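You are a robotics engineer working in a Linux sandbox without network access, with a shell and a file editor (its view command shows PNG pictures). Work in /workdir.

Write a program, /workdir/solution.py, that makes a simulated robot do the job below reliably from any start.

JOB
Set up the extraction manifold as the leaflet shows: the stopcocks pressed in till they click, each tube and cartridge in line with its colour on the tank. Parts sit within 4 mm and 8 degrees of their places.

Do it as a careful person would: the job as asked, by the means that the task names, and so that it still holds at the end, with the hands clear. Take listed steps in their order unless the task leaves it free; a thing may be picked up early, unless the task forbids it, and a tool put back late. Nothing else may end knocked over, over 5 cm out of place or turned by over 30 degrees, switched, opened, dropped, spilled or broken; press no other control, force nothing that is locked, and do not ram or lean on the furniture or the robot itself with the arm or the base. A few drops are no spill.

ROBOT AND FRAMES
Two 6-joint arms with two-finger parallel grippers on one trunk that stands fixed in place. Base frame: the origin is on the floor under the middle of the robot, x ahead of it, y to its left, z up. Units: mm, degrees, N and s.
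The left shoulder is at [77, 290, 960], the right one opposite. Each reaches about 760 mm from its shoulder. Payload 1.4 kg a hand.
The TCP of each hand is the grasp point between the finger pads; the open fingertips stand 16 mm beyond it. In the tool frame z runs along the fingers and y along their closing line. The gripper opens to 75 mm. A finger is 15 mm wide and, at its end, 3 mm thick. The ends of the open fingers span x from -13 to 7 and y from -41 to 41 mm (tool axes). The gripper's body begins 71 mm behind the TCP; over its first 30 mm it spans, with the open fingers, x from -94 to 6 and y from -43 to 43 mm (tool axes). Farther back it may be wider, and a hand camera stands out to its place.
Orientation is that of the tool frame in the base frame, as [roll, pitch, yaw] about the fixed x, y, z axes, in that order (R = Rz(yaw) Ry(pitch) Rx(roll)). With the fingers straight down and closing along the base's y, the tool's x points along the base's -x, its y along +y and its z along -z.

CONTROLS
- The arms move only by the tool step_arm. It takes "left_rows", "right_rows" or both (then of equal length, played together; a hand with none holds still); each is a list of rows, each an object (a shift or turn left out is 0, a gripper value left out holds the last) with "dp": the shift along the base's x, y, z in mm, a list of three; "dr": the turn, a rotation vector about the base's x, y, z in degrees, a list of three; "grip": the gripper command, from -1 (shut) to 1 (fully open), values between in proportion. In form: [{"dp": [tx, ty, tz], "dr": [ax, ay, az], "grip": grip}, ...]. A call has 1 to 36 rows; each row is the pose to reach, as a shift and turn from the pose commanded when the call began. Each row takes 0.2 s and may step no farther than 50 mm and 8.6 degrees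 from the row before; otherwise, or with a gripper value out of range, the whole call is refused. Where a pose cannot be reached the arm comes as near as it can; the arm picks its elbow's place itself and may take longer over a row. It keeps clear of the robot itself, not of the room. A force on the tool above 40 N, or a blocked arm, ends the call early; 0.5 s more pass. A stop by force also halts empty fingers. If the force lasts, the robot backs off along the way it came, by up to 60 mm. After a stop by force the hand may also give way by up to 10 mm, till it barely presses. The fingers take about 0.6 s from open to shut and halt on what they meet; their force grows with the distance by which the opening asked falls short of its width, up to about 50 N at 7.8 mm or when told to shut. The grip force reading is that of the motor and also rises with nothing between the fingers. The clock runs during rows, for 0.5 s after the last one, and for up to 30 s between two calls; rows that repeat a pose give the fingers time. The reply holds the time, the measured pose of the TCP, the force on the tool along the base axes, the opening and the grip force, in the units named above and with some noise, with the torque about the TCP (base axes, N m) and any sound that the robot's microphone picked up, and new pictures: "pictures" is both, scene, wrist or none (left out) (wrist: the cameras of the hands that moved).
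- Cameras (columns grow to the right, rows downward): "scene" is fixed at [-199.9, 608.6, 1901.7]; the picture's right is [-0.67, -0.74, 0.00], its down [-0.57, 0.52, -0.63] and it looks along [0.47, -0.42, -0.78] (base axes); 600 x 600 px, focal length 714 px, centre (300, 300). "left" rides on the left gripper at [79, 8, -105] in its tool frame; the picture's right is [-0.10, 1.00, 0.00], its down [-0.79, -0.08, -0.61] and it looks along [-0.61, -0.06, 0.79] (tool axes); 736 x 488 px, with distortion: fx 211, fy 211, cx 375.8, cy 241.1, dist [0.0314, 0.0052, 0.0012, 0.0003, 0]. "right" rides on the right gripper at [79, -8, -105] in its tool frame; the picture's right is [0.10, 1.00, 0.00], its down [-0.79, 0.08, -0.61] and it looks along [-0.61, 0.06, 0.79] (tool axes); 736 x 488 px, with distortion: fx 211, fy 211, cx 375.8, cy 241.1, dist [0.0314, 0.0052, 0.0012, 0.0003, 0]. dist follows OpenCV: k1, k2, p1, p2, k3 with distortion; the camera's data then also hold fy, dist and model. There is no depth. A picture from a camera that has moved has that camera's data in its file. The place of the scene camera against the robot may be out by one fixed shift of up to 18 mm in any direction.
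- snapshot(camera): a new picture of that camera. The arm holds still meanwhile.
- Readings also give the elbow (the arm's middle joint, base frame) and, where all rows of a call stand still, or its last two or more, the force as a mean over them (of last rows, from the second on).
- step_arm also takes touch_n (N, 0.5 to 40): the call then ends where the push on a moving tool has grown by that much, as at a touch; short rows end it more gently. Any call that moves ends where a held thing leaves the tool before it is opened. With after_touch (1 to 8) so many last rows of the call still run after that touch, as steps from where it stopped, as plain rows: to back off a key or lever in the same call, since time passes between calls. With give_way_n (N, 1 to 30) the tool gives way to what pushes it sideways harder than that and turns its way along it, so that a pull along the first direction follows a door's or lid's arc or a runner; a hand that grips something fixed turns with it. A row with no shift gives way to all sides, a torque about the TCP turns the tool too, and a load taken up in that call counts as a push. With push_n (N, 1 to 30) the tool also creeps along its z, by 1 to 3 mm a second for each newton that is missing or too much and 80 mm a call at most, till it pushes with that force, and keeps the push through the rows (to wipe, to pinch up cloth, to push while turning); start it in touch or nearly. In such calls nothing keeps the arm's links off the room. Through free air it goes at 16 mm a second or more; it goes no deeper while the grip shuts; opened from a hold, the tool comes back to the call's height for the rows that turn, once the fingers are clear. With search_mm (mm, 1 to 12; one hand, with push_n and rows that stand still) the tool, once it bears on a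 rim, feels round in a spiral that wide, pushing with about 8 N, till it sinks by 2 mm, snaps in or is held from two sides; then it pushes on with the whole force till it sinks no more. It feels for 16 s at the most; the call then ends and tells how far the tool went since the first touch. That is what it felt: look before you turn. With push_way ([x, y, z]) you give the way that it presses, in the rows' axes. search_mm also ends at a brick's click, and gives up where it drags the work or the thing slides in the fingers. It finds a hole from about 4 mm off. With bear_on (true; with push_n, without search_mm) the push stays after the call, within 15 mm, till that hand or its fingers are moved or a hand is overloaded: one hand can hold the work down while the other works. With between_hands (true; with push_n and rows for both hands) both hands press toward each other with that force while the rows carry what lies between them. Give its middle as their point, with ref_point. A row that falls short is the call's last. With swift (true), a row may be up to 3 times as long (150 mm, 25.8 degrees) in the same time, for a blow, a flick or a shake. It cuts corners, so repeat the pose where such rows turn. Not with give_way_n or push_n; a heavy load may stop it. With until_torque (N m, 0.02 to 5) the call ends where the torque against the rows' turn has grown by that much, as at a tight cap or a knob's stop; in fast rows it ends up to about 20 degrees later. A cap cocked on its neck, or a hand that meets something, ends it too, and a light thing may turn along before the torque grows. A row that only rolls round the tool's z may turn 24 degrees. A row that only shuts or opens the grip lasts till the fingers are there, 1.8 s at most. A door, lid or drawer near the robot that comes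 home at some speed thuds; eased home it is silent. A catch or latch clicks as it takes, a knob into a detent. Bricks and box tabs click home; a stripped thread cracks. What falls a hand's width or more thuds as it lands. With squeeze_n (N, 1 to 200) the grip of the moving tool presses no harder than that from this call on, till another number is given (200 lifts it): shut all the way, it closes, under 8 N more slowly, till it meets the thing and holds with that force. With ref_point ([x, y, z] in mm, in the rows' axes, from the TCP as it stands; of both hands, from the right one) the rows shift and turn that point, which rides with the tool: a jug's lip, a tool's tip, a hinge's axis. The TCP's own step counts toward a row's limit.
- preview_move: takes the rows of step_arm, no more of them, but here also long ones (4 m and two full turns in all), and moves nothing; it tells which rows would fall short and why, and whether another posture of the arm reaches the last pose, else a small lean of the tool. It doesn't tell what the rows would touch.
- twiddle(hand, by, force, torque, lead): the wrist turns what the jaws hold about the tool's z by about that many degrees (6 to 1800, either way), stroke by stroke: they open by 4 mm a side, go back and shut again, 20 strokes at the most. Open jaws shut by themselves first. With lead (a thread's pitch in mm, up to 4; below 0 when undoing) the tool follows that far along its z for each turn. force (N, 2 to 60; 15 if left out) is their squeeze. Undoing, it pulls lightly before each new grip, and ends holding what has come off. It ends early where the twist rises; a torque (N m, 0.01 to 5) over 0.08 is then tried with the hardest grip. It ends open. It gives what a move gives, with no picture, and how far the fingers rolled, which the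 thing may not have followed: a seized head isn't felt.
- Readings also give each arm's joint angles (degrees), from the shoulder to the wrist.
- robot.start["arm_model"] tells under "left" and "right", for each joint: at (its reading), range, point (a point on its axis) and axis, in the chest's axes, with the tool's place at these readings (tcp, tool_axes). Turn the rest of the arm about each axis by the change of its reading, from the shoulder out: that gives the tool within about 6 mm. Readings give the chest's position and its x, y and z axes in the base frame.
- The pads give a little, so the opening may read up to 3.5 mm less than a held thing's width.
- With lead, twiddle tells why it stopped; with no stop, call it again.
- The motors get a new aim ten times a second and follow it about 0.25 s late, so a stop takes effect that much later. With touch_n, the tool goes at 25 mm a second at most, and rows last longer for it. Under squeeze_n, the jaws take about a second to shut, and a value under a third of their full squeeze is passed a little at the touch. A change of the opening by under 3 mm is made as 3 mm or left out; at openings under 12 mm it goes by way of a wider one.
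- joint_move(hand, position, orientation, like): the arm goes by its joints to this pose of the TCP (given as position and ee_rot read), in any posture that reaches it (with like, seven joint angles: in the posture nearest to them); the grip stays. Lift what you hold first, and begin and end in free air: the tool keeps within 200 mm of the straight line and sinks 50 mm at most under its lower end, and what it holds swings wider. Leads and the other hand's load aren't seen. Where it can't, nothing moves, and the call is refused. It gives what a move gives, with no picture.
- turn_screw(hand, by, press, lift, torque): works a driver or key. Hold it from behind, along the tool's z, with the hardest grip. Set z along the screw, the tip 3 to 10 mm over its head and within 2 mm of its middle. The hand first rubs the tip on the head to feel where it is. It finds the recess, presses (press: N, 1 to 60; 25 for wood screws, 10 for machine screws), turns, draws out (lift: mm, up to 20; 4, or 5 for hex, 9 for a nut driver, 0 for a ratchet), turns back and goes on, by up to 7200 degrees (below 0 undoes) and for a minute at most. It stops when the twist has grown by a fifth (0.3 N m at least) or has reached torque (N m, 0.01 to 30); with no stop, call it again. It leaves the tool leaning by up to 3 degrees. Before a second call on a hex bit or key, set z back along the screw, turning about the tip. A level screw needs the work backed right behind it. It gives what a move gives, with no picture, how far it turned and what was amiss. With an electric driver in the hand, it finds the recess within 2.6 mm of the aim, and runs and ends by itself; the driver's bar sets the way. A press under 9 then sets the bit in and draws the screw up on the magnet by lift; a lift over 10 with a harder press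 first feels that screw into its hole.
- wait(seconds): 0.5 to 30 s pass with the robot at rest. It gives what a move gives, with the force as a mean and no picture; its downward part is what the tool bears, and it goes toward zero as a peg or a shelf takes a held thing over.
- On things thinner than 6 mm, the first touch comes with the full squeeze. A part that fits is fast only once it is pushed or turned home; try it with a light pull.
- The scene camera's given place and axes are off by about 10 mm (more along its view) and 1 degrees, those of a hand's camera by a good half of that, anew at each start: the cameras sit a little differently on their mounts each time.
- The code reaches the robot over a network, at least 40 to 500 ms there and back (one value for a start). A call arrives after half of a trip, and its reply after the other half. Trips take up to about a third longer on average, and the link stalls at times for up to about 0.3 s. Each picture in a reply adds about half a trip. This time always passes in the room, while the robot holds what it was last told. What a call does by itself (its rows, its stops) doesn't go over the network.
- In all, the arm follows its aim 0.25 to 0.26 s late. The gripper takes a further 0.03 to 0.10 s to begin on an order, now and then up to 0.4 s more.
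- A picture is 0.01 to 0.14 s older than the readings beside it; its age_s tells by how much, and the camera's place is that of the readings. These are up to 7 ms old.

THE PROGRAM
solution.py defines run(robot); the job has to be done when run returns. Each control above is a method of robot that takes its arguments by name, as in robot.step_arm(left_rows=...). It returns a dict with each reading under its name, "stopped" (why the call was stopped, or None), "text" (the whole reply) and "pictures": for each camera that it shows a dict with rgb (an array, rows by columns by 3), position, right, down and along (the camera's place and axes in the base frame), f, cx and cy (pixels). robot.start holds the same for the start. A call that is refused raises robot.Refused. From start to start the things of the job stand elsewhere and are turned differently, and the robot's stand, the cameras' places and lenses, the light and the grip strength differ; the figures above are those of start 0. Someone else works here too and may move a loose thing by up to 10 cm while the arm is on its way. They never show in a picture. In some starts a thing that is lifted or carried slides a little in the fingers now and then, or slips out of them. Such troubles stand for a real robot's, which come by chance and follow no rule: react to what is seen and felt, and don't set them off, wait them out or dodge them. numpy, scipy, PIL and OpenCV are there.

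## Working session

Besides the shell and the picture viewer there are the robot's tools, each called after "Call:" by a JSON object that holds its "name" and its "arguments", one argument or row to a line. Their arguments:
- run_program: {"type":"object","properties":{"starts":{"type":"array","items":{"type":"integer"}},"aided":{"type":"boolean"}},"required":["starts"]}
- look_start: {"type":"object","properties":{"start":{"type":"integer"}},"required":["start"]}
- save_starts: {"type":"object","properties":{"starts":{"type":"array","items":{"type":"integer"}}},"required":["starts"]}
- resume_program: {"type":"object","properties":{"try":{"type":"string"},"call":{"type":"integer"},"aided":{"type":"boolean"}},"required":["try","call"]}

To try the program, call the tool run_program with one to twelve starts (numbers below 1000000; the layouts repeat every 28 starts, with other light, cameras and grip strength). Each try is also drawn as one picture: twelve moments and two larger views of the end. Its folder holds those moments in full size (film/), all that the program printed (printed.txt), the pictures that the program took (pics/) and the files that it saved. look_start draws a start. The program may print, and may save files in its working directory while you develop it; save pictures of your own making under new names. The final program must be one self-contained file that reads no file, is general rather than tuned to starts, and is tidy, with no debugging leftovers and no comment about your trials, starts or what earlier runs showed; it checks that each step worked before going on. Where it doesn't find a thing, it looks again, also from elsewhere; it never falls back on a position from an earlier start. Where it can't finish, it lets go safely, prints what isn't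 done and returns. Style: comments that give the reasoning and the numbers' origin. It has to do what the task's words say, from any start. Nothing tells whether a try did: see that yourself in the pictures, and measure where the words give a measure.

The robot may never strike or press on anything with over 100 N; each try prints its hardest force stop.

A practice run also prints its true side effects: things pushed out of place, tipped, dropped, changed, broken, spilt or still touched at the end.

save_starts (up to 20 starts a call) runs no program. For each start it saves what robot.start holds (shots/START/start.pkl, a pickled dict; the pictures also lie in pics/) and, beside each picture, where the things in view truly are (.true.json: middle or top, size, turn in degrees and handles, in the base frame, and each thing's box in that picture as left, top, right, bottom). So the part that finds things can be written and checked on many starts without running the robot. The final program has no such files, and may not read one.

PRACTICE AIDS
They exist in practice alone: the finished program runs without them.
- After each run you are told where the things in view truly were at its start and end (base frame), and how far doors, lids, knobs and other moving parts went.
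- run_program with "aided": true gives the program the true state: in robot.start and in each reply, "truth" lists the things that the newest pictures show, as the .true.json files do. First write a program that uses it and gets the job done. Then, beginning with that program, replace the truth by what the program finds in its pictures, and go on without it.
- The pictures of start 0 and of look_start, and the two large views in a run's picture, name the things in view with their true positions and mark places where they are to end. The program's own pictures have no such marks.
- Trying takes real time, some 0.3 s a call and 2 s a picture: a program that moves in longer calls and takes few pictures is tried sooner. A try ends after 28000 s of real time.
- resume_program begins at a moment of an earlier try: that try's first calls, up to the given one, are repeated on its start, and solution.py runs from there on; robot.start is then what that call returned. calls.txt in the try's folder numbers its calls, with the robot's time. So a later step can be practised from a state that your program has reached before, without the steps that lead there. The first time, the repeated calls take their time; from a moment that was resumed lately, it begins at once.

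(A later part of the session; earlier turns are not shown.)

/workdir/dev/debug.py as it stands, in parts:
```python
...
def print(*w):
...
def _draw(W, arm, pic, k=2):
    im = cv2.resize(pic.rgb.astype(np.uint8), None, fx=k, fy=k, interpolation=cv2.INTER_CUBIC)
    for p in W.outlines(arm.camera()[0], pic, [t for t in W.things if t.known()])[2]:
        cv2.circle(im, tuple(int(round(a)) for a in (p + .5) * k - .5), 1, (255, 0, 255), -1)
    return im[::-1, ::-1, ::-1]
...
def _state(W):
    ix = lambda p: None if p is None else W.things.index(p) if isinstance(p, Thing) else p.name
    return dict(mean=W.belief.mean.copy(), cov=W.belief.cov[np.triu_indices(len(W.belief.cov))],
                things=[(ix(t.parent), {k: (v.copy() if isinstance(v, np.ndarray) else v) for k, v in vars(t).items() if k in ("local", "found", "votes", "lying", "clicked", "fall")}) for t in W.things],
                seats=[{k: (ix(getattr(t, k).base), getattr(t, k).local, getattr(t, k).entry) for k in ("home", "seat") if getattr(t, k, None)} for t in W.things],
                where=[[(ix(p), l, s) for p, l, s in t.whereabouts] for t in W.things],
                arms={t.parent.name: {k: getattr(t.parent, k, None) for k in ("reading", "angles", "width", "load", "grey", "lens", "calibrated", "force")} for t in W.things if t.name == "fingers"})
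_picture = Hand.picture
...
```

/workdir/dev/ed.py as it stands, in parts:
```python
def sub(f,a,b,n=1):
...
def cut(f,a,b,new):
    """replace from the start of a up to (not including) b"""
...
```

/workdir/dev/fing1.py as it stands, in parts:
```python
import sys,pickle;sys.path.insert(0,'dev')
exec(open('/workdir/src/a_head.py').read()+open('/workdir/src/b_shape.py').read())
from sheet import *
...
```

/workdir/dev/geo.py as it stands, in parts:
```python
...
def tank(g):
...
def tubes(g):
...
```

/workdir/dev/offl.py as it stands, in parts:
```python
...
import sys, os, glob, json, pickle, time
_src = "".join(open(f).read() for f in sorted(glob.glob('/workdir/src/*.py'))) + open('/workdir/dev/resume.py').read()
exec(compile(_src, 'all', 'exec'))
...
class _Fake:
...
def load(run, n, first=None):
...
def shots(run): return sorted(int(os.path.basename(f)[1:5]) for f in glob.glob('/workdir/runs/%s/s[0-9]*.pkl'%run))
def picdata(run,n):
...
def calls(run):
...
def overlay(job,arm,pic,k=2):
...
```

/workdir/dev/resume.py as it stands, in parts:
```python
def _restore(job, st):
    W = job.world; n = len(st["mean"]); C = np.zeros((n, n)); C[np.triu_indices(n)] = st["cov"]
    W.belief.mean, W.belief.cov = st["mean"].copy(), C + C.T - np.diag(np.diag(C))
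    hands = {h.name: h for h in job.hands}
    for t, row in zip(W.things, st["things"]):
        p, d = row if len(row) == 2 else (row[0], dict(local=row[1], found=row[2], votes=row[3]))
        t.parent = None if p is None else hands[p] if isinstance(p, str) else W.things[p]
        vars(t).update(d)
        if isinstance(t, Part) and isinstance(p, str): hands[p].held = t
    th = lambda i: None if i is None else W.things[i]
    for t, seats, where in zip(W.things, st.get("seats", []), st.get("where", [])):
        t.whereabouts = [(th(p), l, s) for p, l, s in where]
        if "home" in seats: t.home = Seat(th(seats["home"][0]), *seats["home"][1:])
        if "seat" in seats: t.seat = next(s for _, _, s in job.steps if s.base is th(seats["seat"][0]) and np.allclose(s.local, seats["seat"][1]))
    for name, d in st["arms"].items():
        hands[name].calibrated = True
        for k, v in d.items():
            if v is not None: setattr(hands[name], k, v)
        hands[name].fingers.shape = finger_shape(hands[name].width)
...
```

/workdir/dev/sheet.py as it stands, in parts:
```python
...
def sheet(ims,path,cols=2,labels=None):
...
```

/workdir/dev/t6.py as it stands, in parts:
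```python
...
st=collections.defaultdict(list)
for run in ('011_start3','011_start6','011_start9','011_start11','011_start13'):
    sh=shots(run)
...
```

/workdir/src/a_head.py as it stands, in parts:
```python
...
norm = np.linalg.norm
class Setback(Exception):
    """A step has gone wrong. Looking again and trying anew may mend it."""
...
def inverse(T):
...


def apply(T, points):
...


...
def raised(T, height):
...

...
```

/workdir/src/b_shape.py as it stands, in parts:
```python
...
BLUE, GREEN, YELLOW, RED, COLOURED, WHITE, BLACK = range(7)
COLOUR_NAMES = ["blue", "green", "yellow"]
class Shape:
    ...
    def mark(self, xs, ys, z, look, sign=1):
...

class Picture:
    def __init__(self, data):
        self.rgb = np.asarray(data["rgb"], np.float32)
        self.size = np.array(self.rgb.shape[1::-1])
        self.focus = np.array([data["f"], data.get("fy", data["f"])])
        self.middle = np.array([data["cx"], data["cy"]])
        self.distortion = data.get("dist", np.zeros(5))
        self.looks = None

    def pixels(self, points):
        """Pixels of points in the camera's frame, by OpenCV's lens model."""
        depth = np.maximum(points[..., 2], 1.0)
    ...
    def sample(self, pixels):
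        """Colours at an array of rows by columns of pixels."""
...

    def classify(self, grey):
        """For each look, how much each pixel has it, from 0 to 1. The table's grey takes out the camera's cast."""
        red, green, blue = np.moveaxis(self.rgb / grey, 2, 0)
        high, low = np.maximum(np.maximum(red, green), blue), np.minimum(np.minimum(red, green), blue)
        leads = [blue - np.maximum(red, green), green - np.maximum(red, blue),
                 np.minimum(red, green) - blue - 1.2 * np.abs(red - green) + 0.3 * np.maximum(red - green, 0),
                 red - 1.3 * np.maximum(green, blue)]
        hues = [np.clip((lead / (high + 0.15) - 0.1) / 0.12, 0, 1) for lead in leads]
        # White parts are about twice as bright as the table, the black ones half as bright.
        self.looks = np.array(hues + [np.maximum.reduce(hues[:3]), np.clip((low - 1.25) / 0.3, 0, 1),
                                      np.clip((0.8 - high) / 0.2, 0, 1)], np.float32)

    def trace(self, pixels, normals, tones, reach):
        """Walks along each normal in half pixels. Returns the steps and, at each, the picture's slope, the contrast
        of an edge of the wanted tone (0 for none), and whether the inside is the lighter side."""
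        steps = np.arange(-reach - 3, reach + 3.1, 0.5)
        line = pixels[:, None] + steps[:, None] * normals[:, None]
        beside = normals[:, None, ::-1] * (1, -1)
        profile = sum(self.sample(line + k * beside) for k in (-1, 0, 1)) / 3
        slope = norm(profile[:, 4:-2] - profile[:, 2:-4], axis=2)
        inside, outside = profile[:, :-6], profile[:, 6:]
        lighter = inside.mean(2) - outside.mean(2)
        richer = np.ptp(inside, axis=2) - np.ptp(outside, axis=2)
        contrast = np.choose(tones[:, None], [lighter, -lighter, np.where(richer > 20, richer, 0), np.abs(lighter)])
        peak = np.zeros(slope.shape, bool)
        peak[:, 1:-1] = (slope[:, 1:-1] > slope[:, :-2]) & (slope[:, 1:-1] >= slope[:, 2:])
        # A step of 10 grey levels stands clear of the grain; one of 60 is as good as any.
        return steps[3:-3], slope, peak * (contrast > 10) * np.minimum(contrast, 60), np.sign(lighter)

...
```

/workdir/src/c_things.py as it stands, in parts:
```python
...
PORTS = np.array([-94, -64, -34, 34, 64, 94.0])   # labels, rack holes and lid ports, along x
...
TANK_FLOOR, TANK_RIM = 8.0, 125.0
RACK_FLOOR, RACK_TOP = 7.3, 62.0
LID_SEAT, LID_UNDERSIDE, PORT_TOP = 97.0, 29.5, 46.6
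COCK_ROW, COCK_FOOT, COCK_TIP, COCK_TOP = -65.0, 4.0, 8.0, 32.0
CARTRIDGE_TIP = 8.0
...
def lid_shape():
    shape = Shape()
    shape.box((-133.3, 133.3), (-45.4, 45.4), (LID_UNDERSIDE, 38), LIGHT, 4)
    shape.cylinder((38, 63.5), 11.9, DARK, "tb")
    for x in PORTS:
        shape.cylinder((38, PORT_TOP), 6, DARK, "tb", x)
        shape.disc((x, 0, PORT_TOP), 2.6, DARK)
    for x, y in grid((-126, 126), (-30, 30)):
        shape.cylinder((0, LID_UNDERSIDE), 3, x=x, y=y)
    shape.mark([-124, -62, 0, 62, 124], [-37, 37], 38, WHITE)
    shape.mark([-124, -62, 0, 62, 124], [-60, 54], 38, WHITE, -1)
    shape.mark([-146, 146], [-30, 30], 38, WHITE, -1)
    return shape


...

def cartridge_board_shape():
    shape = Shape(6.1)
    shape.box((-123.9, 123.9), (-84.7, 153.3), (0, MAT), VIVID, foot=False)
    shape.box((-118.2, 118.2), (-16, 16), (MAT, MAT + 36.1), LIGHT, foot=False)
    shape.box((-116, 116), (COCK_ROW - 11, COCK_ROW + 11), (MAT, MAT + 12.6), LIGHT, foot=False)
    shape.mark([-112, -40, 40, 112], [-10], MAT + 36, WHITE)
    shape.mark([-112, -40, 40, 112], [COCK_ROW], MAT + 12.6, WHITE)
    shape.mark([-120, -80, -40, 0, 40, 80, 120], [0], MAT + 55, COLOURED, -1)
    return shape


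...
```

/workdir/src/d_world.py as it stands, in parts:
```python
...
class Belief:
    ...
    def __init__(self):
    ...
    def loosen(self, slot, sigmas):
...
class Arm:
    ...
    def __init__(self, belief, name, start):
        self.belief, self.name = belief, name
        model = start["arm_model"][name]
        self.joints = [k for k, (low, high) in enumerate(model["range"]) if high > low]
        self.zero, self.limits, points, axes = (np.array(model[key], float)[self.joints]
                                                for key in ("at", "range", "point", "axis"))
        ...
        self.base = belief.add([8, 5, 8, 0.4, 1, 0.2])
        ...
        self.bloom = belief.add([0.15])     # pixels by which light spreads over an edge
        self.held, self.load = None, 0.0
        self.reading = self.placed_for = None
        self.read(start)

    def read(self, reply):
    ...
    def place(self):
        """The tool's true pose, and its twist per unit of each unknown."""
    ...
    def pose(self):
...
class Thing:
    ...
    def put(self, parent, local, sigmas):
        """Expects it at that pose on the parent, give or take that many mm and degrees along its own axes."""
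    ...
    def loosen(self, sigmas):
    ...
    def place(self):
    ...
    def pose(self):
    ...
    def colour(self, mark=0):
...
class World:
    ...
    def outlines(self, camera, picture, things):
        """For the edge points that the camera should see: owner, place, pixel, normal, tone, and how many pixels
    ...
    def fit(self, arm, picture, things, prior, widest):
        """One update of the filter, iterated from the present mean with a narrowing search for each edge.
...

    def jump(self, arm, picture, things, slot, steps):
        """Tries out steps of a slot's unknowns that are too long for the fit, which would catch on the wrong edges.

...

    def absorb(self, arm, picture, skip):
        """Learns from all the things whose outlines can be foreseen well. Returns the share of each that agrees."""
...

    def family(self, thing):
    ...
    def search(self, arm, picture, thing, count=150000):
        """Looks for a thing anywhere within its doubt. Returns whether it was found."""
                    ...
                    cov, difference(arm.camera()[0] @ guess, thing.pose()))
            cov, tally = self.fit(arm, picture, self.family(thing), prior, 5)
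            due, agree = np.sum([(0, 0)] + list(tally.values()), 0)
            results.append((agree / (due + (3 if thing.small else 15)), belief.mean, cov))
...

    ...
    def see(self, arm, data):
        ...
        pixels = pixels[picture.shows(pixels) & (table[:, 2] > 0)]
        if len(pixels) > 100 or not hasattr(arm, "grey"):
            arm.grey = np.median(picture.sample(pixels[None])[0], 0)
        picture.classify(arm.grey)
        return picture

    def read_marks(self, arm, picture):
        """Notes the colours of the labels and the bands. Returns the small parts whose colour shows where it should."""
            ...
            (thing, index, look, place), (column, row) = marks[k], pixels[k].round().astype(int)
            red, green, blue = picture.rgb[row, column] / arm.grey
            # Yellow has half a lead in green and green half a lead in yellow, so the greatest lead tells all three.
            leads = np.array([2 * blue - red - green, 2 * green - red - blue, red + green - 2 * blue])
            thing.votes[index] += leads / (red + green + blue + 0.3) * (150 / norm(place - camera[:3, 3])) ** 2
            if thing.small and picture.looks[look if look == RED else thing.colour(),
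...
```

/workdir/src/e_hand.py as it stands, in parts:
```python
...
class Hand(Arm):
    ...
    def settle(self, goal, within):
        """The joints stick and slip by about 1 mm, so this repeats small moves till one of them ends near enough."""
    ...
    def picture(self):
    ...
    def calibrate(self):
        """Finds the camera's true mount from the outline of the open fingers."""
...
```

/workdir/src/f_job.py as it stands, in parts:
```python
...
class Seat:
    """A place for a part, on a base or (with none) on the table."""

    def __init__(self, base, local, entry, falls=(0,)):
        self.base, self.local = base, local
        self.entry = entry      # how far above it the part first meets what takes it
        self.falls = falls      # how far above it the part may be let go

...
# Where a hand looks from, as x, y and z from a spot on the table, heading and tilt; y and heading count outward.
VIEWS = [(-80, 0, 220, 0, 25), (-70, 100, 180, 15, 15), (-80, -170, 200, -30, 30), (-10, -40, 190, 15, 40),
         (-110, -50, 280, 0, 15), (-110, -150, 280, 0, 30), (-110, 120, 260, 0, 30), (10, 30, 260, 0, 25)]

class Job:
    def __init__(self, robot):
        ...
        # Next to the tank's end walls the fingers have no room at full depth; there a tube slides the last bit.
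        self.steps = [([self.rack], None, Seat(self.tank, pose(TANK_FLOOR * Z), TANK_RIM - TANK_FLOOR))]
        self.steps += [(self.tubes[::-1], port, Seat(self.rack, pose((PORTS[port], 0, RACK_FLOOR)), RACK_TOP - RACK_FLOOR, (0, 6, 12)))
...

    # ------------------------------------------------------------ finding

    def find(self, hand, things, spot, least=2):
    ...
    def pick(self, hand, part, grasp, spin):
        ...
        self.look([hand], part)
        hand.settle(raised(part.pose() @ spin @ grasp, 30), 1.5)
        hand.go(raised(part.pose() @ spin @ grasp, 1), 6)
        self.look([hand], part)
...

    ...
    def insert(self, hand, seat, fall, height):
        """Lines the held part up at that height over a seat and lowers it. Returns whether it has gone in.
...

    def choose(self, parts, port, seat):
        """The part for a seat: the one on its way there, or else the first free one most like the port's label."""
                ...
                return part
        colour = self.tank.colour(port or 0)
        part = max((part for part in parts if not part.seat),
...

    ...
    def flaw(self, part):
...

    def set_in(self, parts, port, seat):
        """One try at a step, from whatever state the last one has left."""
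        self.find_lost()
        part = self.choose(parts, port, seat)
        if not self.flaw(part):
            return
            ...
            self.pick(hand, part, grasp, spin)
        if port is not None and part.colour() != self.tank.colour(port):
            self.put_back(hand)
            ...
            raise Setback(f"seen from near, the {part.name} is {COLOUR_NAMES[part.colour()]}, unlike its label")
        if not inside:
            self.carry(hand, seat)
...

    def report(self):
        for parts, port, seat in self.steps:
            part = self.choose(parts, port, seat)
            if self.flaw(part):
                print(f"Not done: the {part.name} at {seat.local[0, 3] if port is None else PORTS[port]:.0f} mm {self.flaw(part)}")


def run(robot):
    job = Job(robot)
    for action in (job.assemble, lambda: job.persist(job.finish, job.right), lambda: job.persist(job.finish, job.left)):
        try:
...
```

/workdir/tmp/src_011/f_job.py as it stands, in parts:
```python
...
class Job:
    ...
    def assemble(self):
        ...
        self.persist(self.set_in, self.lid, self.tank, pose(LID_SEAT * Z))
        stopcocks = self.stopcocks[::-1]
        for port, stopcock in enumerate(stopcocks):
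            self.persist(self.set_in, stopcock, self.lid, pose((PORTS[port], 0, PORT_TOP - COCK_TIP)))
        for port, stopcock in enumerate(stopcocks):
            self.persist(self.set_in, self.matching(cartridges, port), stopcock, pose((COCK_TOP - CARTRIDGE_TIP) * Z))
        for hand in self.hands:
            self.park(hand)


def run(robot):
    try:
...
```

View /workdir/tmp/s0.png

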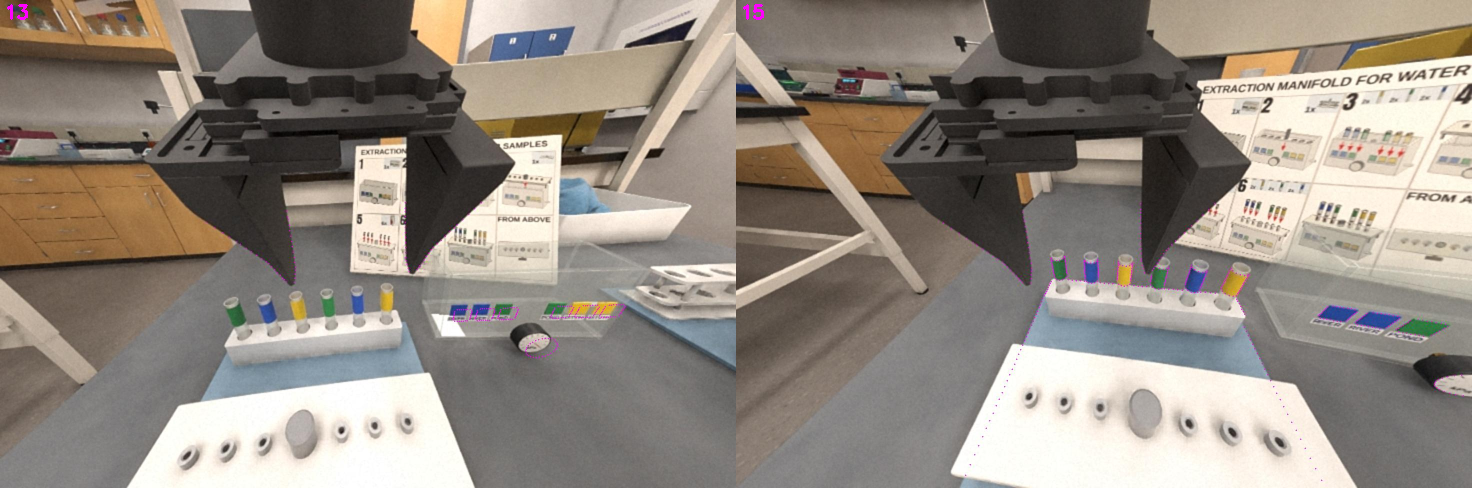

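```bash
cd /workdir && cat > tmp/e1.py <<'EOF'
import sys; sys.path.insert(0,'/workdir/dev')
from ed import *
D='src/d_world.py'; H='src/e_hand.py'; J='src/f_job.py'; C='src/c_things.py'
cut(D,'    def jump(','    def absorb(','''    def best_step(self, arm, picture, things, slot, steps):
        """Tries out steps of a slot's unknowns that are too long for the fit, which would catch on the wrong edges.

        Returns the one that suits the picture best, and whether it does so far better than staying."""
        camera, camera_rate = arm.camera()
        _, places, pixels, normals, tones, slopes = self.outlines(camera, picture, things)
        if len(places) < 15:
            return np.zeros(6), False
        rows = np.column_stack([slopes, np.cross(places, slopes)]) @ (things[0].place()[1] - camera_rate)[:, slot]
        steps = np.vstack([np.zeros(6), steps])
        shifts = steps @ rows.T
        support = picture.support(pixels, normals, tones, shifts)
        best = (support - 0.1 * norm(steps, axis=1)).argmax()
        # What is within a pixel, the fit finds by itself.
        return steps[best], support[best] > 1.2 * support[(shifts ** 2).mean(1) < 1].max() + 4

    def jump(self, arm, picture, things, slot, steps):
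        """Takes the best of these steps if it is clearly called for. Returns whether it was."""
        step, called_for = self.best_step(arm, picture, things, slot, steps)
        if called_for:
            self.belief.mean[slot] += step
            self.belief.cov[slot, slot] += np.outer(step, step) / 9
            self.belief.loosen(slot, 0.6 * steps.any(0))
        return called_for

''')
sub(D,'''            cov, tally = self.fit(arm, picture, self.family(thing), prior, 5)
''','''            # The marks place it to within some 5 mm; its edges do the rest.
            for size in (5, 3, 2, 1):
                steps = self.random.normal(size=(3000, 6)) * size * (1, 1, 1, 0.4, 0.4, 0.4)
                belief.mean[thing.slot] += self.best_step(arm, picture, self.family(thing), thing.slot, steps)[0]
            cov, tally = self.fit(arm, picture, self.family(thing), prior, 2.5)
''')
sub(C,'''    shape.mark([-146, 146], [-30, 30], 38, WHITE, -1)
''','''    shape.mark([-146, 146], [-30, 30], 38, WHITE, -1)
    shape.mark([-6, 0, 6], [0], 55, WHITE, -1)
''')
sub(J,'''VIEWS = [(-80, 0, 220, 0, 25), (-70, 100, 180, 15, 15), (-80, -170, 200, -30, 30), (-10, -40, 190, 15, 40),
         (-110, -50, 280, 0, 15), (-110, -150, 280, 0, 30), (-110, 120, 260, 0, 30), (10, 30, 260, 0, 25)]''',
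'''VIEWS = [(-115, 0, 230, 0, 20), (-90, 90, 190, 15, 15), (-90, -170, 200, -30, 30), (-40, -40, 190, 15, 35),
         (-130, -50, 280, 0, 15), (-110, -150, 280, 0, 30), (-110, 120, 260, 0, 30), (10, 30, 260, 0, 25)]''')
# seats know their label
sub(J,'''    def __init__(self, base, local, entry, falls=(0,)):
        self.base, self.local = base, local
''','''    def __init__(self, base, local, entry, port=None, falls=(0,)):
        self.base, self.local = base, local
        self.port = port        # which of the tank's labels tells the colour that belongs here
''')
cut(J,"        self.steps = [([self.rack]","\n    # ------------------------------------------------------------ finding",'''        stopcocks = self.stopcocks[::-1]
        self.steps = [([self.rack], Seat(self.tank, pose(TANK_FLOOR * Z), TANK_RIM - TANK_FLOOR))]
        self.steps += [(self.tubes[::-1], Seat(self.rack, pose((x, 0, RACK_FLOOR)), RACK_TOP - RACK_FLOOR, port, (0, 6, 12)))
                       for port, x in enumerate(PORTS)][::-1]
        self.steps += [([self.lid], Seat(self.tank, pose(LID_SEAT * Z), LID_UNDERSIDE))]
        self.steps += [([stopcock], Seat(self.lid, pose((x, 0, PORT_TOP - COCK_TIP)), COCK_TIP))
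                       for x, stopcock in zip(PORTS, stopcocks)]
        self.steps += [(self.cartridges, Seat(stopcock, pose((COCK_TOP - CARTRIDGE_TIP) * Z), CARTRIDGE_TIP, port))
                       for port, stopcock in enumerate(stopcocks)]
''')
sub(J,'''        hand.settle(raised(part.pose() @ spin @ grasp, 30), 1.5)
''','''        if part.seat.port is not None and part.colour() != self.tank.colour(part.seat.port):
            part.seat = None
            raise Setback(f"seen from near, the {part.name} is {COLOUR_NAMES[part.colour()]}, unlike its label")
        hand.settle(raised(part.pose() @ spin @ grasp, 30), 1.5)
''')
cut(J,"        if port is not None and part.colour()","        if not inside:","")
sub(J,"def choose(self, parts, port, seat):","def choose(self, parts, seat):")
sub(J,"self.tank.colour(port or 0)","self.tank.colour(seat.port or 0)")
sub(J,"def set_in(self, parts, port, seat):","def set_in(self, parts, seat):")
sub(J,"part = self.choose(parts, port, seat)\n        if not","part = self.choose(parts, seat)\n        if not")
cut(J,"    def report(self):","\n\ndef run(",'''    def report(self):
        for number, (parts, seat) in enumerate(self.steps, 1):
            part = self.choose(parts, seat)
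            if self.flaw(part):
                print(f"Not done: part {number} of {len(self.steps)}, a {part.name}, {self.flaw(part)}")
''')
sub('dev/resume.py',"for _, _, s in job.steps","for _, s in job.steps")
EOF
python tmp/e1.py; cd dev; export OMP_NUM_THREADS=1 OPENBLAS_NUM_THREADS=1; sed -i '$d' t7.py; time (python t7.py 011_start{8,12,0,6} > ../tmp/o1.txt 2>&1 &  python t7.py 011_start{9,11,13} > ../tmp/o2.txt 2>&1; wait); cat ../tmp/o1.txt ../tmp/o2.txt
```

```text
011_start8 r 1.0/0.9 1.0/0.9 1.0/1.0 | r 1.0/1.0 1.0/0.9 0.0/0.0 | r 1.0/1.0 1.0/0.9 1.0/1.0 | r 1.0/1.0 1.0/0.9 0.0/0.0 | l 1.0/1.0 1.0/0.8 1.0/1.0 | l 1.0/1.0 1.0/0.8 1.0/0.8 | l 1.0/1.0 0.0/0.0 1.0/1.0 | l 1.0/1.0 0.0/0.0 1.0/0.8
    offsets [-0.1  0.4 -0.1  2.2  1.4 -2.2] [ 0.1  0.2  0.6  0.5 -0.6  5.8] tank [541.  72. 740.] True True
011_start12 r 0.0/0.0 1.0/0.8 1.0/1.0 | r 0.0/0.0 1.0/0.8 0.0/0.0 | r 0.0/0.0 1.0/0.8 1.0/0.9 | r 0.0/0.0 1.0/0.9 0.0/0.0 | l 1.0/1.0 1.0/0.9 1.0/1.0 | l 1.0/0.9 1.0/0.9 1.0/1.0 | l 1.0/1.0 0.0/0.0 1.0/1.0 | l 1.0/1.0 1.0/1.0 1.0/0.9
    offsets [ 0.2 -0.3 -0.  -0.6  0.1  0.4] [-0.5  0.6 -0.1  1.2 -1.8  6.3] tank [560.  75. 740.] True False
011_start0 r 1.0/0.9 1.0/0.8 1.0/1.0 | r 1.0/1.0 1.0/0.9 0.0/0.0 | r 1.0/0.9 1.0/0.9 1.0/1.0 | r 1.0/1.0 1.0/0.9 0.0/0.0 | l 1.0/1.0 1.0/0.9 1.0/1.0 | l 1.0/0.9 1.0/0.9 1.0/0.9 | l 1.0/1.0 0.0/0.0 1.0/0.9 | l 1.0/1.0 1.0/1.0 1.0/1.0
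    offsets [ 0.6  0.2  0.1 -1.3  0.8  1.5] [-0.4  0.5  0.1  2.1  0.8 -1.6] tank [543.  44. 740.] True True
011_start6 r 1.0/0.9 1.0/0.8 1.0/1.0 | r 1.0/1.0 1.0/0.9 0.0/0.0 | r 1.0/0.8 1.0/0.9 1.0/1.0 | r 1.0/1.0 1.0/0.9 0.0/0.0 | l 1.0/1.0 1.0/0.9 1.0/1.0 | l 1.0/1.0 1.0/0.9 1.0/1.0 | l 1.0/1.0 0.0/0.0 1.0/1.0 | l 1.0/1.0 0.0/0.0 1.0/1.0 | l 1.0/0.8 1.0/0.9 1.0/1.0
    offsets [ 0.7  0.7 -0.2  1.1  0.2  1.7] [-0.6  0.6  0.2  3.6 -0.6  0.8] tank [563.  55. 740.] True True
011_start9 r 1.0/0.9 1.0/0.9 0.0/0.0 | r 1.0/1.0 1.0/0.9 0.0/0.0 | r 1.0/0.8 1.0/0.9 1.0/0.7 | r 1.0/1.0 1.0/0.9 0.0/0.0 | l 1.0/1.0 1.0/0.9 1.0/1.0 | l 1.0/1.0 1.0/0.9 1.0/1.0 | l 1.0/1.0 1.0/1.0 1.0/1.0 | l 1.0/1.0 1.0/1.0 1.0/1.0
    offsets [-0.2 -0.2  0.5 -2.7 -0.2  0.9] [-0.4  1.1 -0.2 -1.4 -1.5 -1.6] tank [559.  54. 740.] True True
011_start11 r 1.0/0.9 1.0/0.8 1.0/1.0 | r 1.0/1.0 1.0/0.8 0.0/0.0 | r 1.0/0.9 1.0/0.9 1.0/0.8 | r 1.0/0.9 1.0/0.8 0.0/0.0 | l 1.0/1.0 1.0/0.8 1.0/1.0 | l 1.0/1.0 1.0/0.9 1.0/1.0 | l 1.0/1.0 0.0/0.0 1.0/1.0 | l 1.0/1.0 1.0/1.0 1.0/1.0 | l 1.0/0.8 1.0/0.9 1.0/0.9
    offsets [ 0.3 -0.8  0.4 -2.7  0.4 -0.5] [ 0.1  0.7 -0.4 -0.8  0.9  2.4] tank [537.  66. 740.] True True
011_start13 r 1.0/0.8 1.0/0.8 1.0/1.0 | r 1.0/1.0 1.0/0.8 0.0/0.0 | r 1.0/0.9 1.0/0.9 1.0/1.0 | r 1.0/1.0 1.0/0.9 0.0/0.0 | l 1.0/0.9 1.0/0.9 1.0/1.0 | l 1.0/0.9 1.0/0.9 1.0/0.8 | l 1.0/0.8 1.0/1.0 1.0/0.9 | l 1.0/0.9 1.0/1.0 0.0/0.0
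    offsets [ 0.3  0.1 -0.2 -1.4  0.7  2.5] [-0.7  0.4  0.1 -0.6 -1.4  0.7] tank [526.  56. 740.] True True
real	2m18.404s
user	3m59.475s
sys	0m2.770s
```

```bash
cd /workdir/dev; cat > t8.py <<'EOF'
from offl import *
from offl import _Fake
run=sys.argv[1]; n=int(sys.argv[2]); name=sys.argv[3]
start,cs=calls(run); job=Job(_Fake(start)); W=job.world
h=job.right if name in('rack','cartridge_board') else job.left
for m in (n-1,n):
    d=picdata(run,m); h.read(dict(cs[m-1][2],pictures={h.name:d})); h.picture=lambda: W.see(h,d)
    if m<n: h.calibrate()
pic=h.picture(); t=getattr(job,name); t.put(*t.whereabouts[0]); t.found=True
fit=W.fit; ims=[]
def f(*a):
    r=fit(*a); print([(k.name[:4],v) for k,v in r[1].items()],t.pose()[:3,3].round(0),W.belief.mean[h.offsets]); ims.append(overlay(job,h,pic)[600:,300:1100]); return r
W.fit=f; t.found=False
print(W.search(h,pic,t)); ims.append(np.repeat(cv2.resize(pic.looks[WHITE]*255,None,fx=2,fy=2)[::-1,::-1,None][600:,300:1100],3,2).astype(np.uint8))
from sheet import sheet; sheet(ims,'/workdir/tmp/s0.png',2)
EOF
python t8.py 011_start12 3 cartridge_board | sed 's/np.int64//g'
```

```text
[('cart', ((141), (66))), ('stop', ((0), (0))), ('stop', ((0), (0))), ('stop', ((0), (0))), ('stop', ((0), (0))), ('stop', ((0), (0))), ('cart', ((32), (3))), ('cart', ((32), (24))), ('cart', ((29), (19))), ('cart', ((29), (1))), ('cart', ((29), (22))), ('cart', ((32), (21)))] [ 429. -256.  740.] [-0.08  0.02 -0.04  0.58 -2.76  3.63]
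[('cart', ((141), (66))), ('stop', ((0), (0))), ('stop', ((0), (0))), ('stop', ((0), (0))), ('stop', ((0), (0))), ('stop', ((0), (0))), ('cart', ((32), (2))), ('cart', ((32), (24))), ('cart', ((29), (20))), ('cart', ((29), (0))), ('cart', ((29), (22))), ('cart', ((32), (21)))] [ 429. -256.  740.] [-0.08  0.02 -0.04  0.57 -2.76  3.64]
[('cart', ((141), (66))), ('stop', ((0), (0))), ('stop', ((0), (0))), ('stop', ((0), (0))), ('stop', ((0), (0))), ('stop', ((0), (0))), ('cart', ((32), (2))), ('cart', ((32), (23))), ('cart', ((29), (19))), ('cart', ((29), (3))), ('cart', ((29), (22))), ('cart', ((32), (21)))] [ 429. -256.  740.] [-0.08  0.02 -0.04  0.57 -2.76  3.64]
False
```

View /workdir/tmp/s0.png

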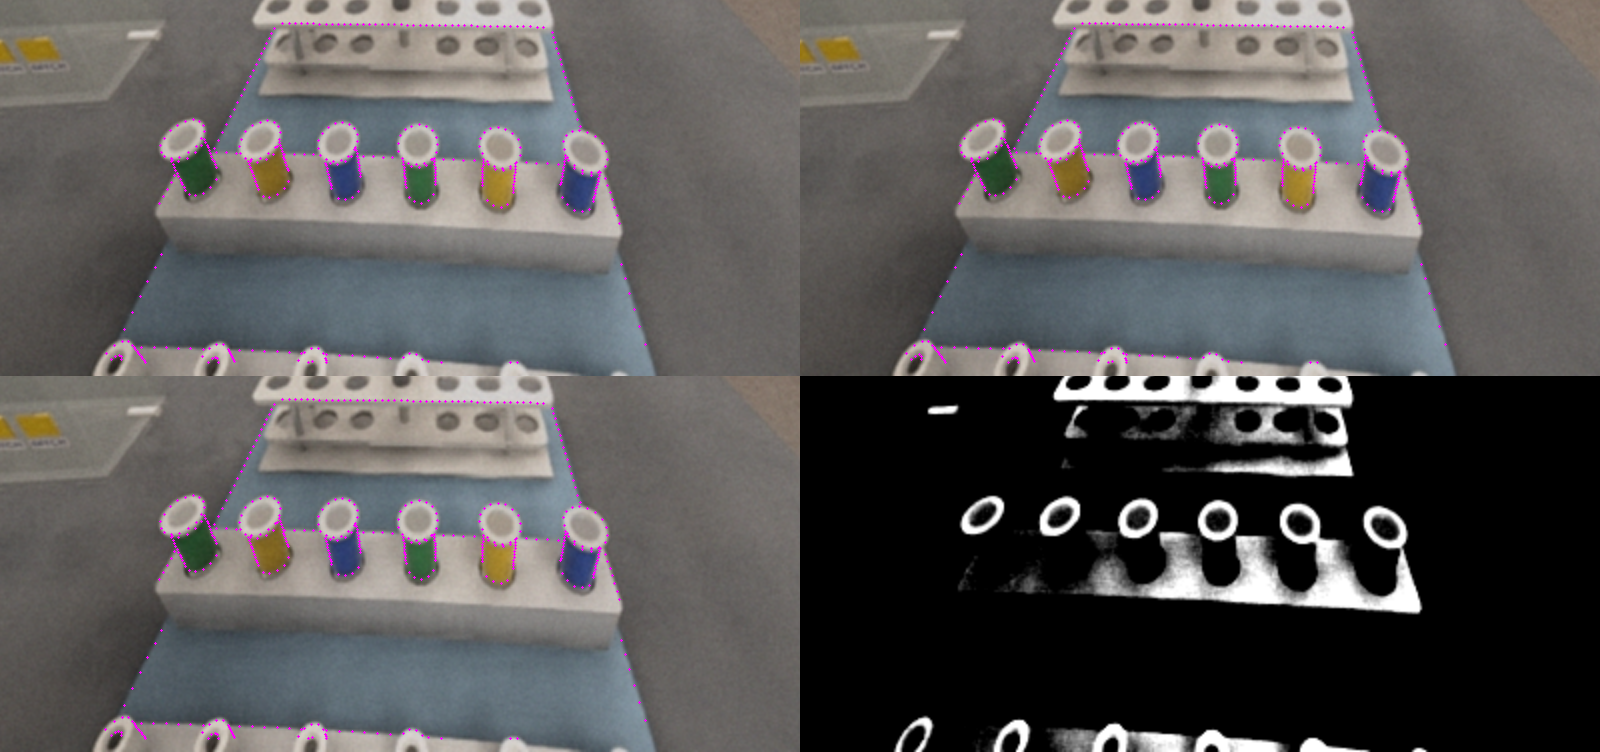

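```bash
cd /workdir/dev; cat > t9.py <<'EOF'
from offl import *
np.set_printoptions(precision=0)
for run in ['011_start%d'%i for i in (0,2,3,5,6,7,8,9,10,11,12,13)]+['010_start1','010_start4']:
    sh=shots(run); job,_=load(run,sh[0])
    for n,nx in ((sh[1],sh[2]),(sh[6],sh[7])):
        st=pickle.load(open('/workdir/runs/%s/s%04d.pkl'%(run,n),'rb')); s2=pickle.load(open('/workdir/runs/%s/s%04d.pkl'%(run,nx),'rb'))
        s2['arms']=st['arms']; _restore(job,s2); arm={h.name:h for h in job.hands}[st['arm']]
        pic=job.world.see(arm,picdata(run,n)); back=inverse(arm.camera()[0])
        def col(t,p): 
            px=pic.pixels(apply(back@t.pose(),np.array(p,float))); return np.median(pic.sample(px[None])[0],0)
        if arm.name=='right': B=job.cartridge_board; mat=col(B,[(x,-32,8) for x in (-90,-50,0,50,90)]); white=col(job.rack,[(x,0,62) for x in (-79,-49,49,79)]); P=job.cartridges; z=49
        else: B=job.tube_board; mat=col(B,[(x,-35,8) for x in (-90,-50,0,50,90)]); white=col(job.lid,[(x,25,38) for x in (-79,-49,49,79)]); P=job.tubes; z=78
        print(run[-2:],arm.name[0],'grey',arm.grey,'white',white,(100*white/arm.grey),'mat',100*mat/arm.grey,'bands',*[100*col(p,[(0,0,z)])/arm.grey for p in P[:3]])
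EOF
python t9.py
```

```text
Traceback (most recent call last):
  File "/workdir/dev/t9.py", line 7, in <module>
    s2['arms']=st['arms']; _restore(job,s2); arm={h.name:h for h in job.hands}[st['arm']]
                           ^^^^^^^^
NameError: name '_restore' is not defined
```

```bash
cd /workdir/dev; sed -i '1a from offl import _restore' t9.py; python t9.py | sed 's/\. / /g; s/\.\]/]/g'
```

```text
t0 r grey [127 136 130] white [226 233 226] [177 171 174] mat [ 98 111 127] bands [35 68 41] [120  96  34] [ 42  58 109]
t0 l grey [146 149 139] white [255 254 254] [175 171 183] mat [ 96 110 125] bands [36 71 46] [ 36  53 101] [141 114  33]
t2 r grey [143 146 140] white [250 250 244] [175 171 174] mat [ 97 111 126] bands [32 66 41] [114  92  33] [ 45  60 110]
t2 l grey [121 122 114] white [231 229 221] [191 188 194] mat [ 95 111 127] bands [28 63 40] [30 47 98] [134 110  31]
t3 r grey [122 129 130] white [220 224 220] [180 174 169] mat [101 115 127] bands [32 63 37] [129 104  31] [ 41  56 102]
t3 l grey [107 109 105] white [221 216 209] [206 199 198] mat [100 115 130] bands [34 71 43] [ 31  50 103] [144 115  27]
t5 r grey [128 129 122] white [218 215 207] [171 167 171] mat [ 92 106 120] bands [33 65 40] [118  95  31] [ 39  54 101]
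t5 l grey [124 129 126] white [254 253 249] [204 196 198] mat [ 98 113 129] bands [36 73 47] [ 38  54 107] [148 119  35]
t6 r grey [131 138 136] white [243 244 240] [185 177 176] mat [100 113 128] bands [37 75 46] [127 101  36] [ 43  60 111]
t6 l grey [143 144 138] white [178 169 158] [124 117 115] mat [ 91 105 121] bands [33 69 44] [ 30  51 103] [142 114  35]
t7 r grey [127 128 124] white [235 227 222] [185 178 178] mat [ 91 105 119] bands [36 66 42] [113  91  33] [ 44  59 111]
t7 l grey [122 129 130] white [255 255 254] [209 198 195] mat [ 97 112 128] bands [33 69 44] [ 38  54 103] [141 114  35]
t8 r grey [133 137 136] white [247 244 241] [186 178 177] mat [ 94 108 123] bands [33 65 40] [117  93  31] [ 42  57 107]
t8 l grey [116 130 135] white [247 255 255] [213 196 189] mat [ 95 111 126] bands [34 72 45] [ 34  51 101] [146 118  31]
t9 r grey [111 120 120] white [211 213 207] [189 177 173] mat [ 84  95 105] bands [35 65 41] [121  96  35] [ 44  58 105]
t9 l grey [130 135 130] white [255 252 245] [195 188 188] mat [ 91 106 121] bands [36 64 44] [37 50 96] [136 111  35]
10 r grey [110 111 115] white [227 218 218] [207 197 189] mat [ 89 105 118] bands [35 67 42] [119  94  31] [ 38  55 109]
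10 l grey [106 112 121] white [219 216 224] [206 193 185] mat [ 91 106 119] bands [37 79 48] [ 35  56 109] [157 125  34]
11 r grey [110 114 110] white [210 208 200] [191 183 181] mat [ 87 102 117] bands [29 60 36] [119  93  28] [38 52 98]
11 l grey [129 130 123] white [162 156 146] [125 120 119] mat [ 96 112 127] bands [38 73 47] [ 37  53 104] [139 113  34]
12 r grey [114 112 108] white [206 200 193] [180 179 179] mat [ 89 104 117] bands [32 62 37] [111  89  30] [ 39  54 103]
12 l grey [159 157 148] white [255 255 254] [160 162 172] mat [ 88 103 118] bands [33 65 42] [34 49 95] [133 110  32]
13 r grey [110 111 105] white [210 203 192] [191 184 182] mat [ 85  99 114] bands [33 65 40] [127 102  32] [ 39  56 109]
13 l grey [127 129 121] white [254 247 231] [199 192 191] mat [ 89 105 118] bands [39 74 48] [ 34  53 103] [141 114  30]
t1 r grey [111 114 109] white [229 225 211] [207 198 193] mat [ 92 106 121] bands [32 62 39] [109  85  29] [40 53 97]
t1 l grey [117 124 118] white [253 254 244] [216 206 206] mat [ 98 113 130] bands [37 67 45] [ 39  54 102] [138 111  33]
t4 r grey [131 137 134] white [252 253 249] [193 185 186] mat [ 88 103 118] bands [37 71 45] [136 110  35] [ 41  60 117]
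t4 l grey [119 129 132] white [222 226 227] [186 175 172] mat [ 89 103 115] bands [37 80 48] [ 37  57 111] [152 121  35]
```

```bash
cd /workdir/dev; cat > t9.py <<'EOF'
from offl import *
np.set_printoptions(precision=0)
for run in ['011_start3','011_start9']:
    out=[]
    for n in shots(run)[::6]:
        st=pickle.load(open('/workdir/runs/%s/s%04d.pkl'%(run,n),'rb')); a=st['arms'][st['arm']]
        im=picdata(run,n)['rgb']
        out.append('%d%s%s f%d'%(n,st['arm'][0],a['grey'],np.median(im[440:480,330:420])))
    print(' '.join(out).replace('. ',' ').replace('.]',']'))
EOF
python t9.py
```

```text
2r[139 148 148] f42 15l[109 111 107] f29 33r[133 139 137] f32 59r[142 154 156] f30 82r[132 142 145] f28 101l[128 130 123] f35 113l[110 113 111] f25 135l[128 129 125] f30 156l[138 142 134] f30 173l[122 124 119] f24 198l[131 134 125] f27 216l[146 149 142] f35 225l[144 148 141] f34 250l[110 112 127] f34 265l[123 125 122] f31 292l[126 132 130] f37 308l[121 120 115] f30 333l[113 117 118] f29 349l[134 129 122] f29 372l[137 136 130] f33 386l[130 129 122] f33 412r[141 144 144] f29 429r[160 189 194] f30 447r[156 173 182] f31 478l[127 130 127] f30 510r[129 133 134] f27 521l[148 148 139] f33 552l[141 141 132] f31 571l[151 153 145] f30 606l[146 145 141] f27 625l[131 139 144] f25 639l[122 130 132] f26 674r[119 124 124] f30 685l[137 146 151] f29 715l[144 151 156] f30 733l[134 144 148] f28 742l[141 151 156] f30 777r[123 128 127] f26 790l[128 137 140] f25 804l[128 137 140] f29 822l[110 108 105] f25 831l[104 103 100] f23 851r[123 129 128] f25 863l[148 161 161] f42 875l[134 143 142] f38 900r[144 151 149] f33 910l[137 145 151] f26 927l[143 152 158] f27 947l[141 162 173] f28 956l[135 155 166] f26 976r[128 132 130] f28 992l[143 149 149] f30 1007l[134 140 141] f28
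2r[136 143 144] f36 13l[130 133 129] f30 30r[114 118 114] f22 41r[127 135 136] f22 72l[136 137 132] f25 88l[138 140 138] f28 110l[144 145 139] f29 128l[145 153 152] f28 149l[137 140 137] f27 166l[150 157 156] f29 185l[149 151 144] f31 201l[153 155 153] f29 221l[152 150 144] f31 239l[143 155 158] f30 262l[141 137 130] f28 279l[166 166 165] f28 301l[131 129 127] f21 318l[141 141 139] f30 329l[155 163 161] f31 349r[118 120 118] f23 364r[113 116 115] f22 379r[113 116 115] f27 408r[104 104 103] f24 420r[105 113 114] f20 436r[120 131 133] f25 468r[114 124 128] f22 495r[137 163 167] f22 515l[175 170 162] f26 543l[186 178 171] f27 563l[188 189 179] f26 596l[177 178 169] f24 612l[183 192 184] f28 645l[169 178 172] f25 662l[161 178 174] f27 675l[166 179 172] f28 707r[110 112 108] f18 718l[154 168 163] f24 734l[154 168 163] f23 749l[154 168 163] f22 766l[154 168 163] f26 780l[154 168 163] f24 795l[154 168 163] f23 810l[130 130 129] f24 819l[127 128 128] f23 843r[117 119 118] f23 858l[137 136 131] f24 876r[130 136 134] f26 889l[144 148 148] f27 906r[125 134 131] f27 919l[141 150 147] f29
```

```bash
cd /workdir && cat > tmp/e1.py <<'EOF'
import sys; sys.path.insert(0,'/workdir/dev')
from ed import *
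D='src/d_world.py'; B='src/b_shape.py'
sub(B,'''class Picture:
    def __init__''','''class Picture:
    GREY = np.array([125, 130, 131], np.float32)    # the table's colour in a picture in which white has no cast

    def __init__''')
sub(B,'''    def classify(self, grey):
        """For each look, how much each pixel has it, from 0 to 1. The table's grey takes out the camera's cast."""
        red, green, blue = np.moveaxis(self.rgb / grey, 2, 0)
''','''    def classify(self, grey):
        """Evens out exposure and cast by the table's grey, and notes how much each pixel has each look, from 0 to 1."""
        self.rgb *= self.GREY / grey
        red, green, blue = np.moveaxis(self.rgb / self.GREY, 2, 0)
''')
sub(B,"self.rgb = np.asarray(data[\"rgb\"], np.float32)","self.rgb = np.array(data[\"rgb\"], np.float32)")
sub(B,'''        richer = np.ptp(inside, axis=2) - np.ptp(outside, axis=2)
''','''        # Burnt-out white would take on a tint from the evening out.
        richer = np.ptp(inside.clip(max=220), axis=2) - np.ptp(outside.clip(max=220), axis=2)
''')
sub(B,"np.where(richer > 20, richer, 0)","np.where(richer > 17, richer, 0)")
sub(D,'''        if len(pixels) > 100 or not hasattr(arm, "grey"):
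            arm.grey = np.median(picture.sample(pixels[None])[0], 0)
        picture.classify(arm.grey)
''','''        if len(pixels) > 100 or not arm.greys:
            arm.greys.append(np.median(picture.sample(pixels[None])[0], 0))
        # The exposure changes from picture to picture, the cast does not. The boards are as red as the table.
        picture.classify(np.median([grey / grey[0] for grey in arm.greys], 0) * arm.greys[-1][0])
''')
sub(D,"picture.rgb[row, column] / arm.grey","picture.rgb[row, column]")
sub(D,"(red + green + blue + 0.3)","(red + green + blue + 40)")
sub(D,"        self.held, self.load = None, 0.0\n        self.reading","        self.held, self.load = None, 0.0\n        self.greys = []                     # the table's colour in each of its pictures\n        self.reading")
sub('dev/debug.py','"load", "grey", "lens"','"load", "greys", "lens"')
sub('dev/debug.py','pic.rgb.astype(np.uint8)','(pic.rgb * 0.9).clip(0, 255).astype(np.uint8)')
sub('dev/offl.py','pic.rgb.astype(np.uint8)','(pic.rgb * 0.9).clip(0, 255).astype(np.uint8)')
EOF
python tmp/e1.py; cd dev; export OMP_NUM_THREADS=1 OPENBLAS_NUM_THREADS=1; python t8.py 011_start12 3 cartridge_board | sed 's/np.int64//g' | tail -2
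cat > t10.py <<'EOF'
"""shares by kind over stored shots"""
from offl import *
from offl import _restore
import collections
st=collections.defaultdict(list)
for run in sys.argv[1:]:
    sh=shots(run); job,_=load(run,sh[0]); W=job.world
    for n in sh[1:8]+sh[8::7]:
        for h in job.hands: h.held=None
        s=pickle.load(open('/workdir/runs/%s/s%04d.pkl'%(run,n),'rb')); _restore(job,s); arm={h.name:h for h in job.hands}[s['arm']]
        pic=W.see(arm,picdata(run,n))
        if n in sh[:8]: continue
        shares=W.absorb(arm,pic,[arm.other.fingers]); shown=W.read_marks(arm,pic)
        for t,v in shares.items(): st[t.name,t.parent.name if isinstance(t.parent,Thing) else 'hand' if t.parent else '-'].append((v,t in shown))
for k,v in sorted(st.items()):
    a=np.array(v); print(k,len(a),np.percentile(a[:,0],[5,25,50,75]),'shown %.2f'%a[:,1].mean(),'neither %.2f'%((a[:,0]<.35)&(a[:,1]==0)).mean())
EOF
time (python t10.py 011_start{3,9} > ../tmp/o1.txt 2>&1 &  python t10.py 011_start{13,10} > ../tmp/o2.txt 2>&1; wait); cat ../tmp/o1.txt; echo; cat ../tmp/o2.txt
```

```text
[('cart', ((141), (91))), ('stop', ((0), (0))), ('stop', ((0), (0))), ('stop', ((0), (0))), ('stop', ((0), (0))), ('stop', ((0), (0))), ('cart', ((33), (25))), ('cart', ((32), (27))), ('cart', ((29), (22))), ('cart', ((29), (21))), ('cart', ((29), (21))), ('cart', ((32), (22)))] [ 429. -256.  740.] [-0.08  0.01 -0.05  0.49 -2.79  3.67]
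True
('cartridge', 'cartridge board') 78 [0.38 0.68 0.86 0.97] shown 0.77 neither 0.05
('cartridge', 'hand') 21 [0.29 0.6  0.72 0.86] shown 0.90 neither 0.00
('cartridge', 'stopcock') 46 [0.4  0.54 0.82 0.94] shown 0.80 neither 0.02
('cartridge board', '-') 34 [0.56 0.92 0.99 1.  ] shown 0.00 neither 0.03
('fingers', 'hand') 4 [0.9  0.92 0.95 0.97] shown 0.00 neither 0.00
('lid', '-') 8 [0.86 0.97 1.   1.  ] shown 0.00 neither 0.00
('lid', 'hand') 2 [0.82 0.83 0.84 0.86] shown 0.00 neither 0.00
('lid', 'tank') 48 [0.81 0.86 0.9  0.94] shown 0.00 neither 0.00
('rack', '-') 2 [0.8  0.82 0.85 0.88] shown 0.00 neither 0.00
('rack', 'hand') 3 [0.48 0.48 0.48 0.64] shown 0.00 neither 0.00
('rack', 'tank') 60 [0.11 0.22 0.37 0.61] shown 0.00 neither 0.47
('stopcock', 'cartridge board') 31 [0.43 0.59 0.64 0.74] shown 0.94 neither 0.03
('stopcock', 'hand') 18 [0.28 0.68 0.71 0.76] shown 0.94 neither 0.06
('stopcock', 'lid') 142 [0.09 0.5  0.68 0.82] shown 0.99 neither 0.01
('tank', '-') 52 [0.67 0.82 0.92 0.98] shown 0.00 neither 0.00
('tube', 'hand') 16 [0.47 0.94 0.96 1.  ] shown 1.00 neither 0.00
('tube', 'rack') 92 [0.   0.06 0.66 0.91] shown 0.41 neither 0.34
('tube', 'tube board') 46 [0.62 0.89 0.94 0.97] shown 0.85 neither 0.04
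('tube board', '-') 40 [0.62 0.95 1.   1.  ] shown 0.00 neither 0.00

('cartridge', 'cartridge board') 101 [0.33 0.69 0.9  0.97] shown 0.75 neither 0.06
('cartridge', 'hand') 19 [0.3  0.52 0.72 0.82] shown 0.89 neither 0.00
('cartridge', 'stopcock') 68 [0.5  0.77 0.89 0.95] shown 0.87 neither 0.00
('cartridge board', '-') 37 [0.65 0.9  0.97 1.  ] shown 0.00 neither 0.03
('fingers', 'hand') 4 [0.94 0.95 0.97 0.99] shown 0.00 neither 0.00
('lid', '-') 10 [0.97 1.   1.   1.  ] shown 0.00 neither 0.00
('lid', 'hand') 2 [0.85 0.86 0.87 0.88] shown 0.00 neither 0.00
('lid', 'tank') 52 [0.76 0.86 0.9  0.95] shown 0.00 neither 0.00
('rack', '-') 2 [0.7  0.75 0.81 0.86] shown 0.00 neither 0.00
('rack', 'hand') 3 [0.56 0.62 0.69 0.76] shown 0.00 neither 0.00
('rack', 'tank') 56 [0.09 0.27 0.48 0.66] shown 0.00 neither 0.36
('stopcock', 'cartridge board') 22 [0.38 0.68 0.77 0.85] shown 0.91 neither 0.05
('stopcock', 'hand') 16 [0.37 0.62 0.72 0.82] shown 1.00 neither 0.00
('stopcock', 'lid') 167 [0.55 0.64 0.72 0.82] shown 1.00 neither 0.00
('tank', '-') 49 [0.75 0.88 0.94 0.98] shown 0.00 neither 0.00
('tube', 'hand') 16 [0.49 0.9  0.96 1.  ] shown 0.88 neither 0.06
('tube', 'rack') 132 [0.   0.   0.4  0.74] shown 0.21 neither 0.46
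('tube', 'tube board') 53 [0.71 0.91 0.94 0.97] shown 0.96 neither 0.00
('tube board', '-') 49 [0.93 0.98 1.   1.  ] shown 0.00 neither 0.00
real	0m55.338s
user	1m45.056s
sys	0m0.599s
```

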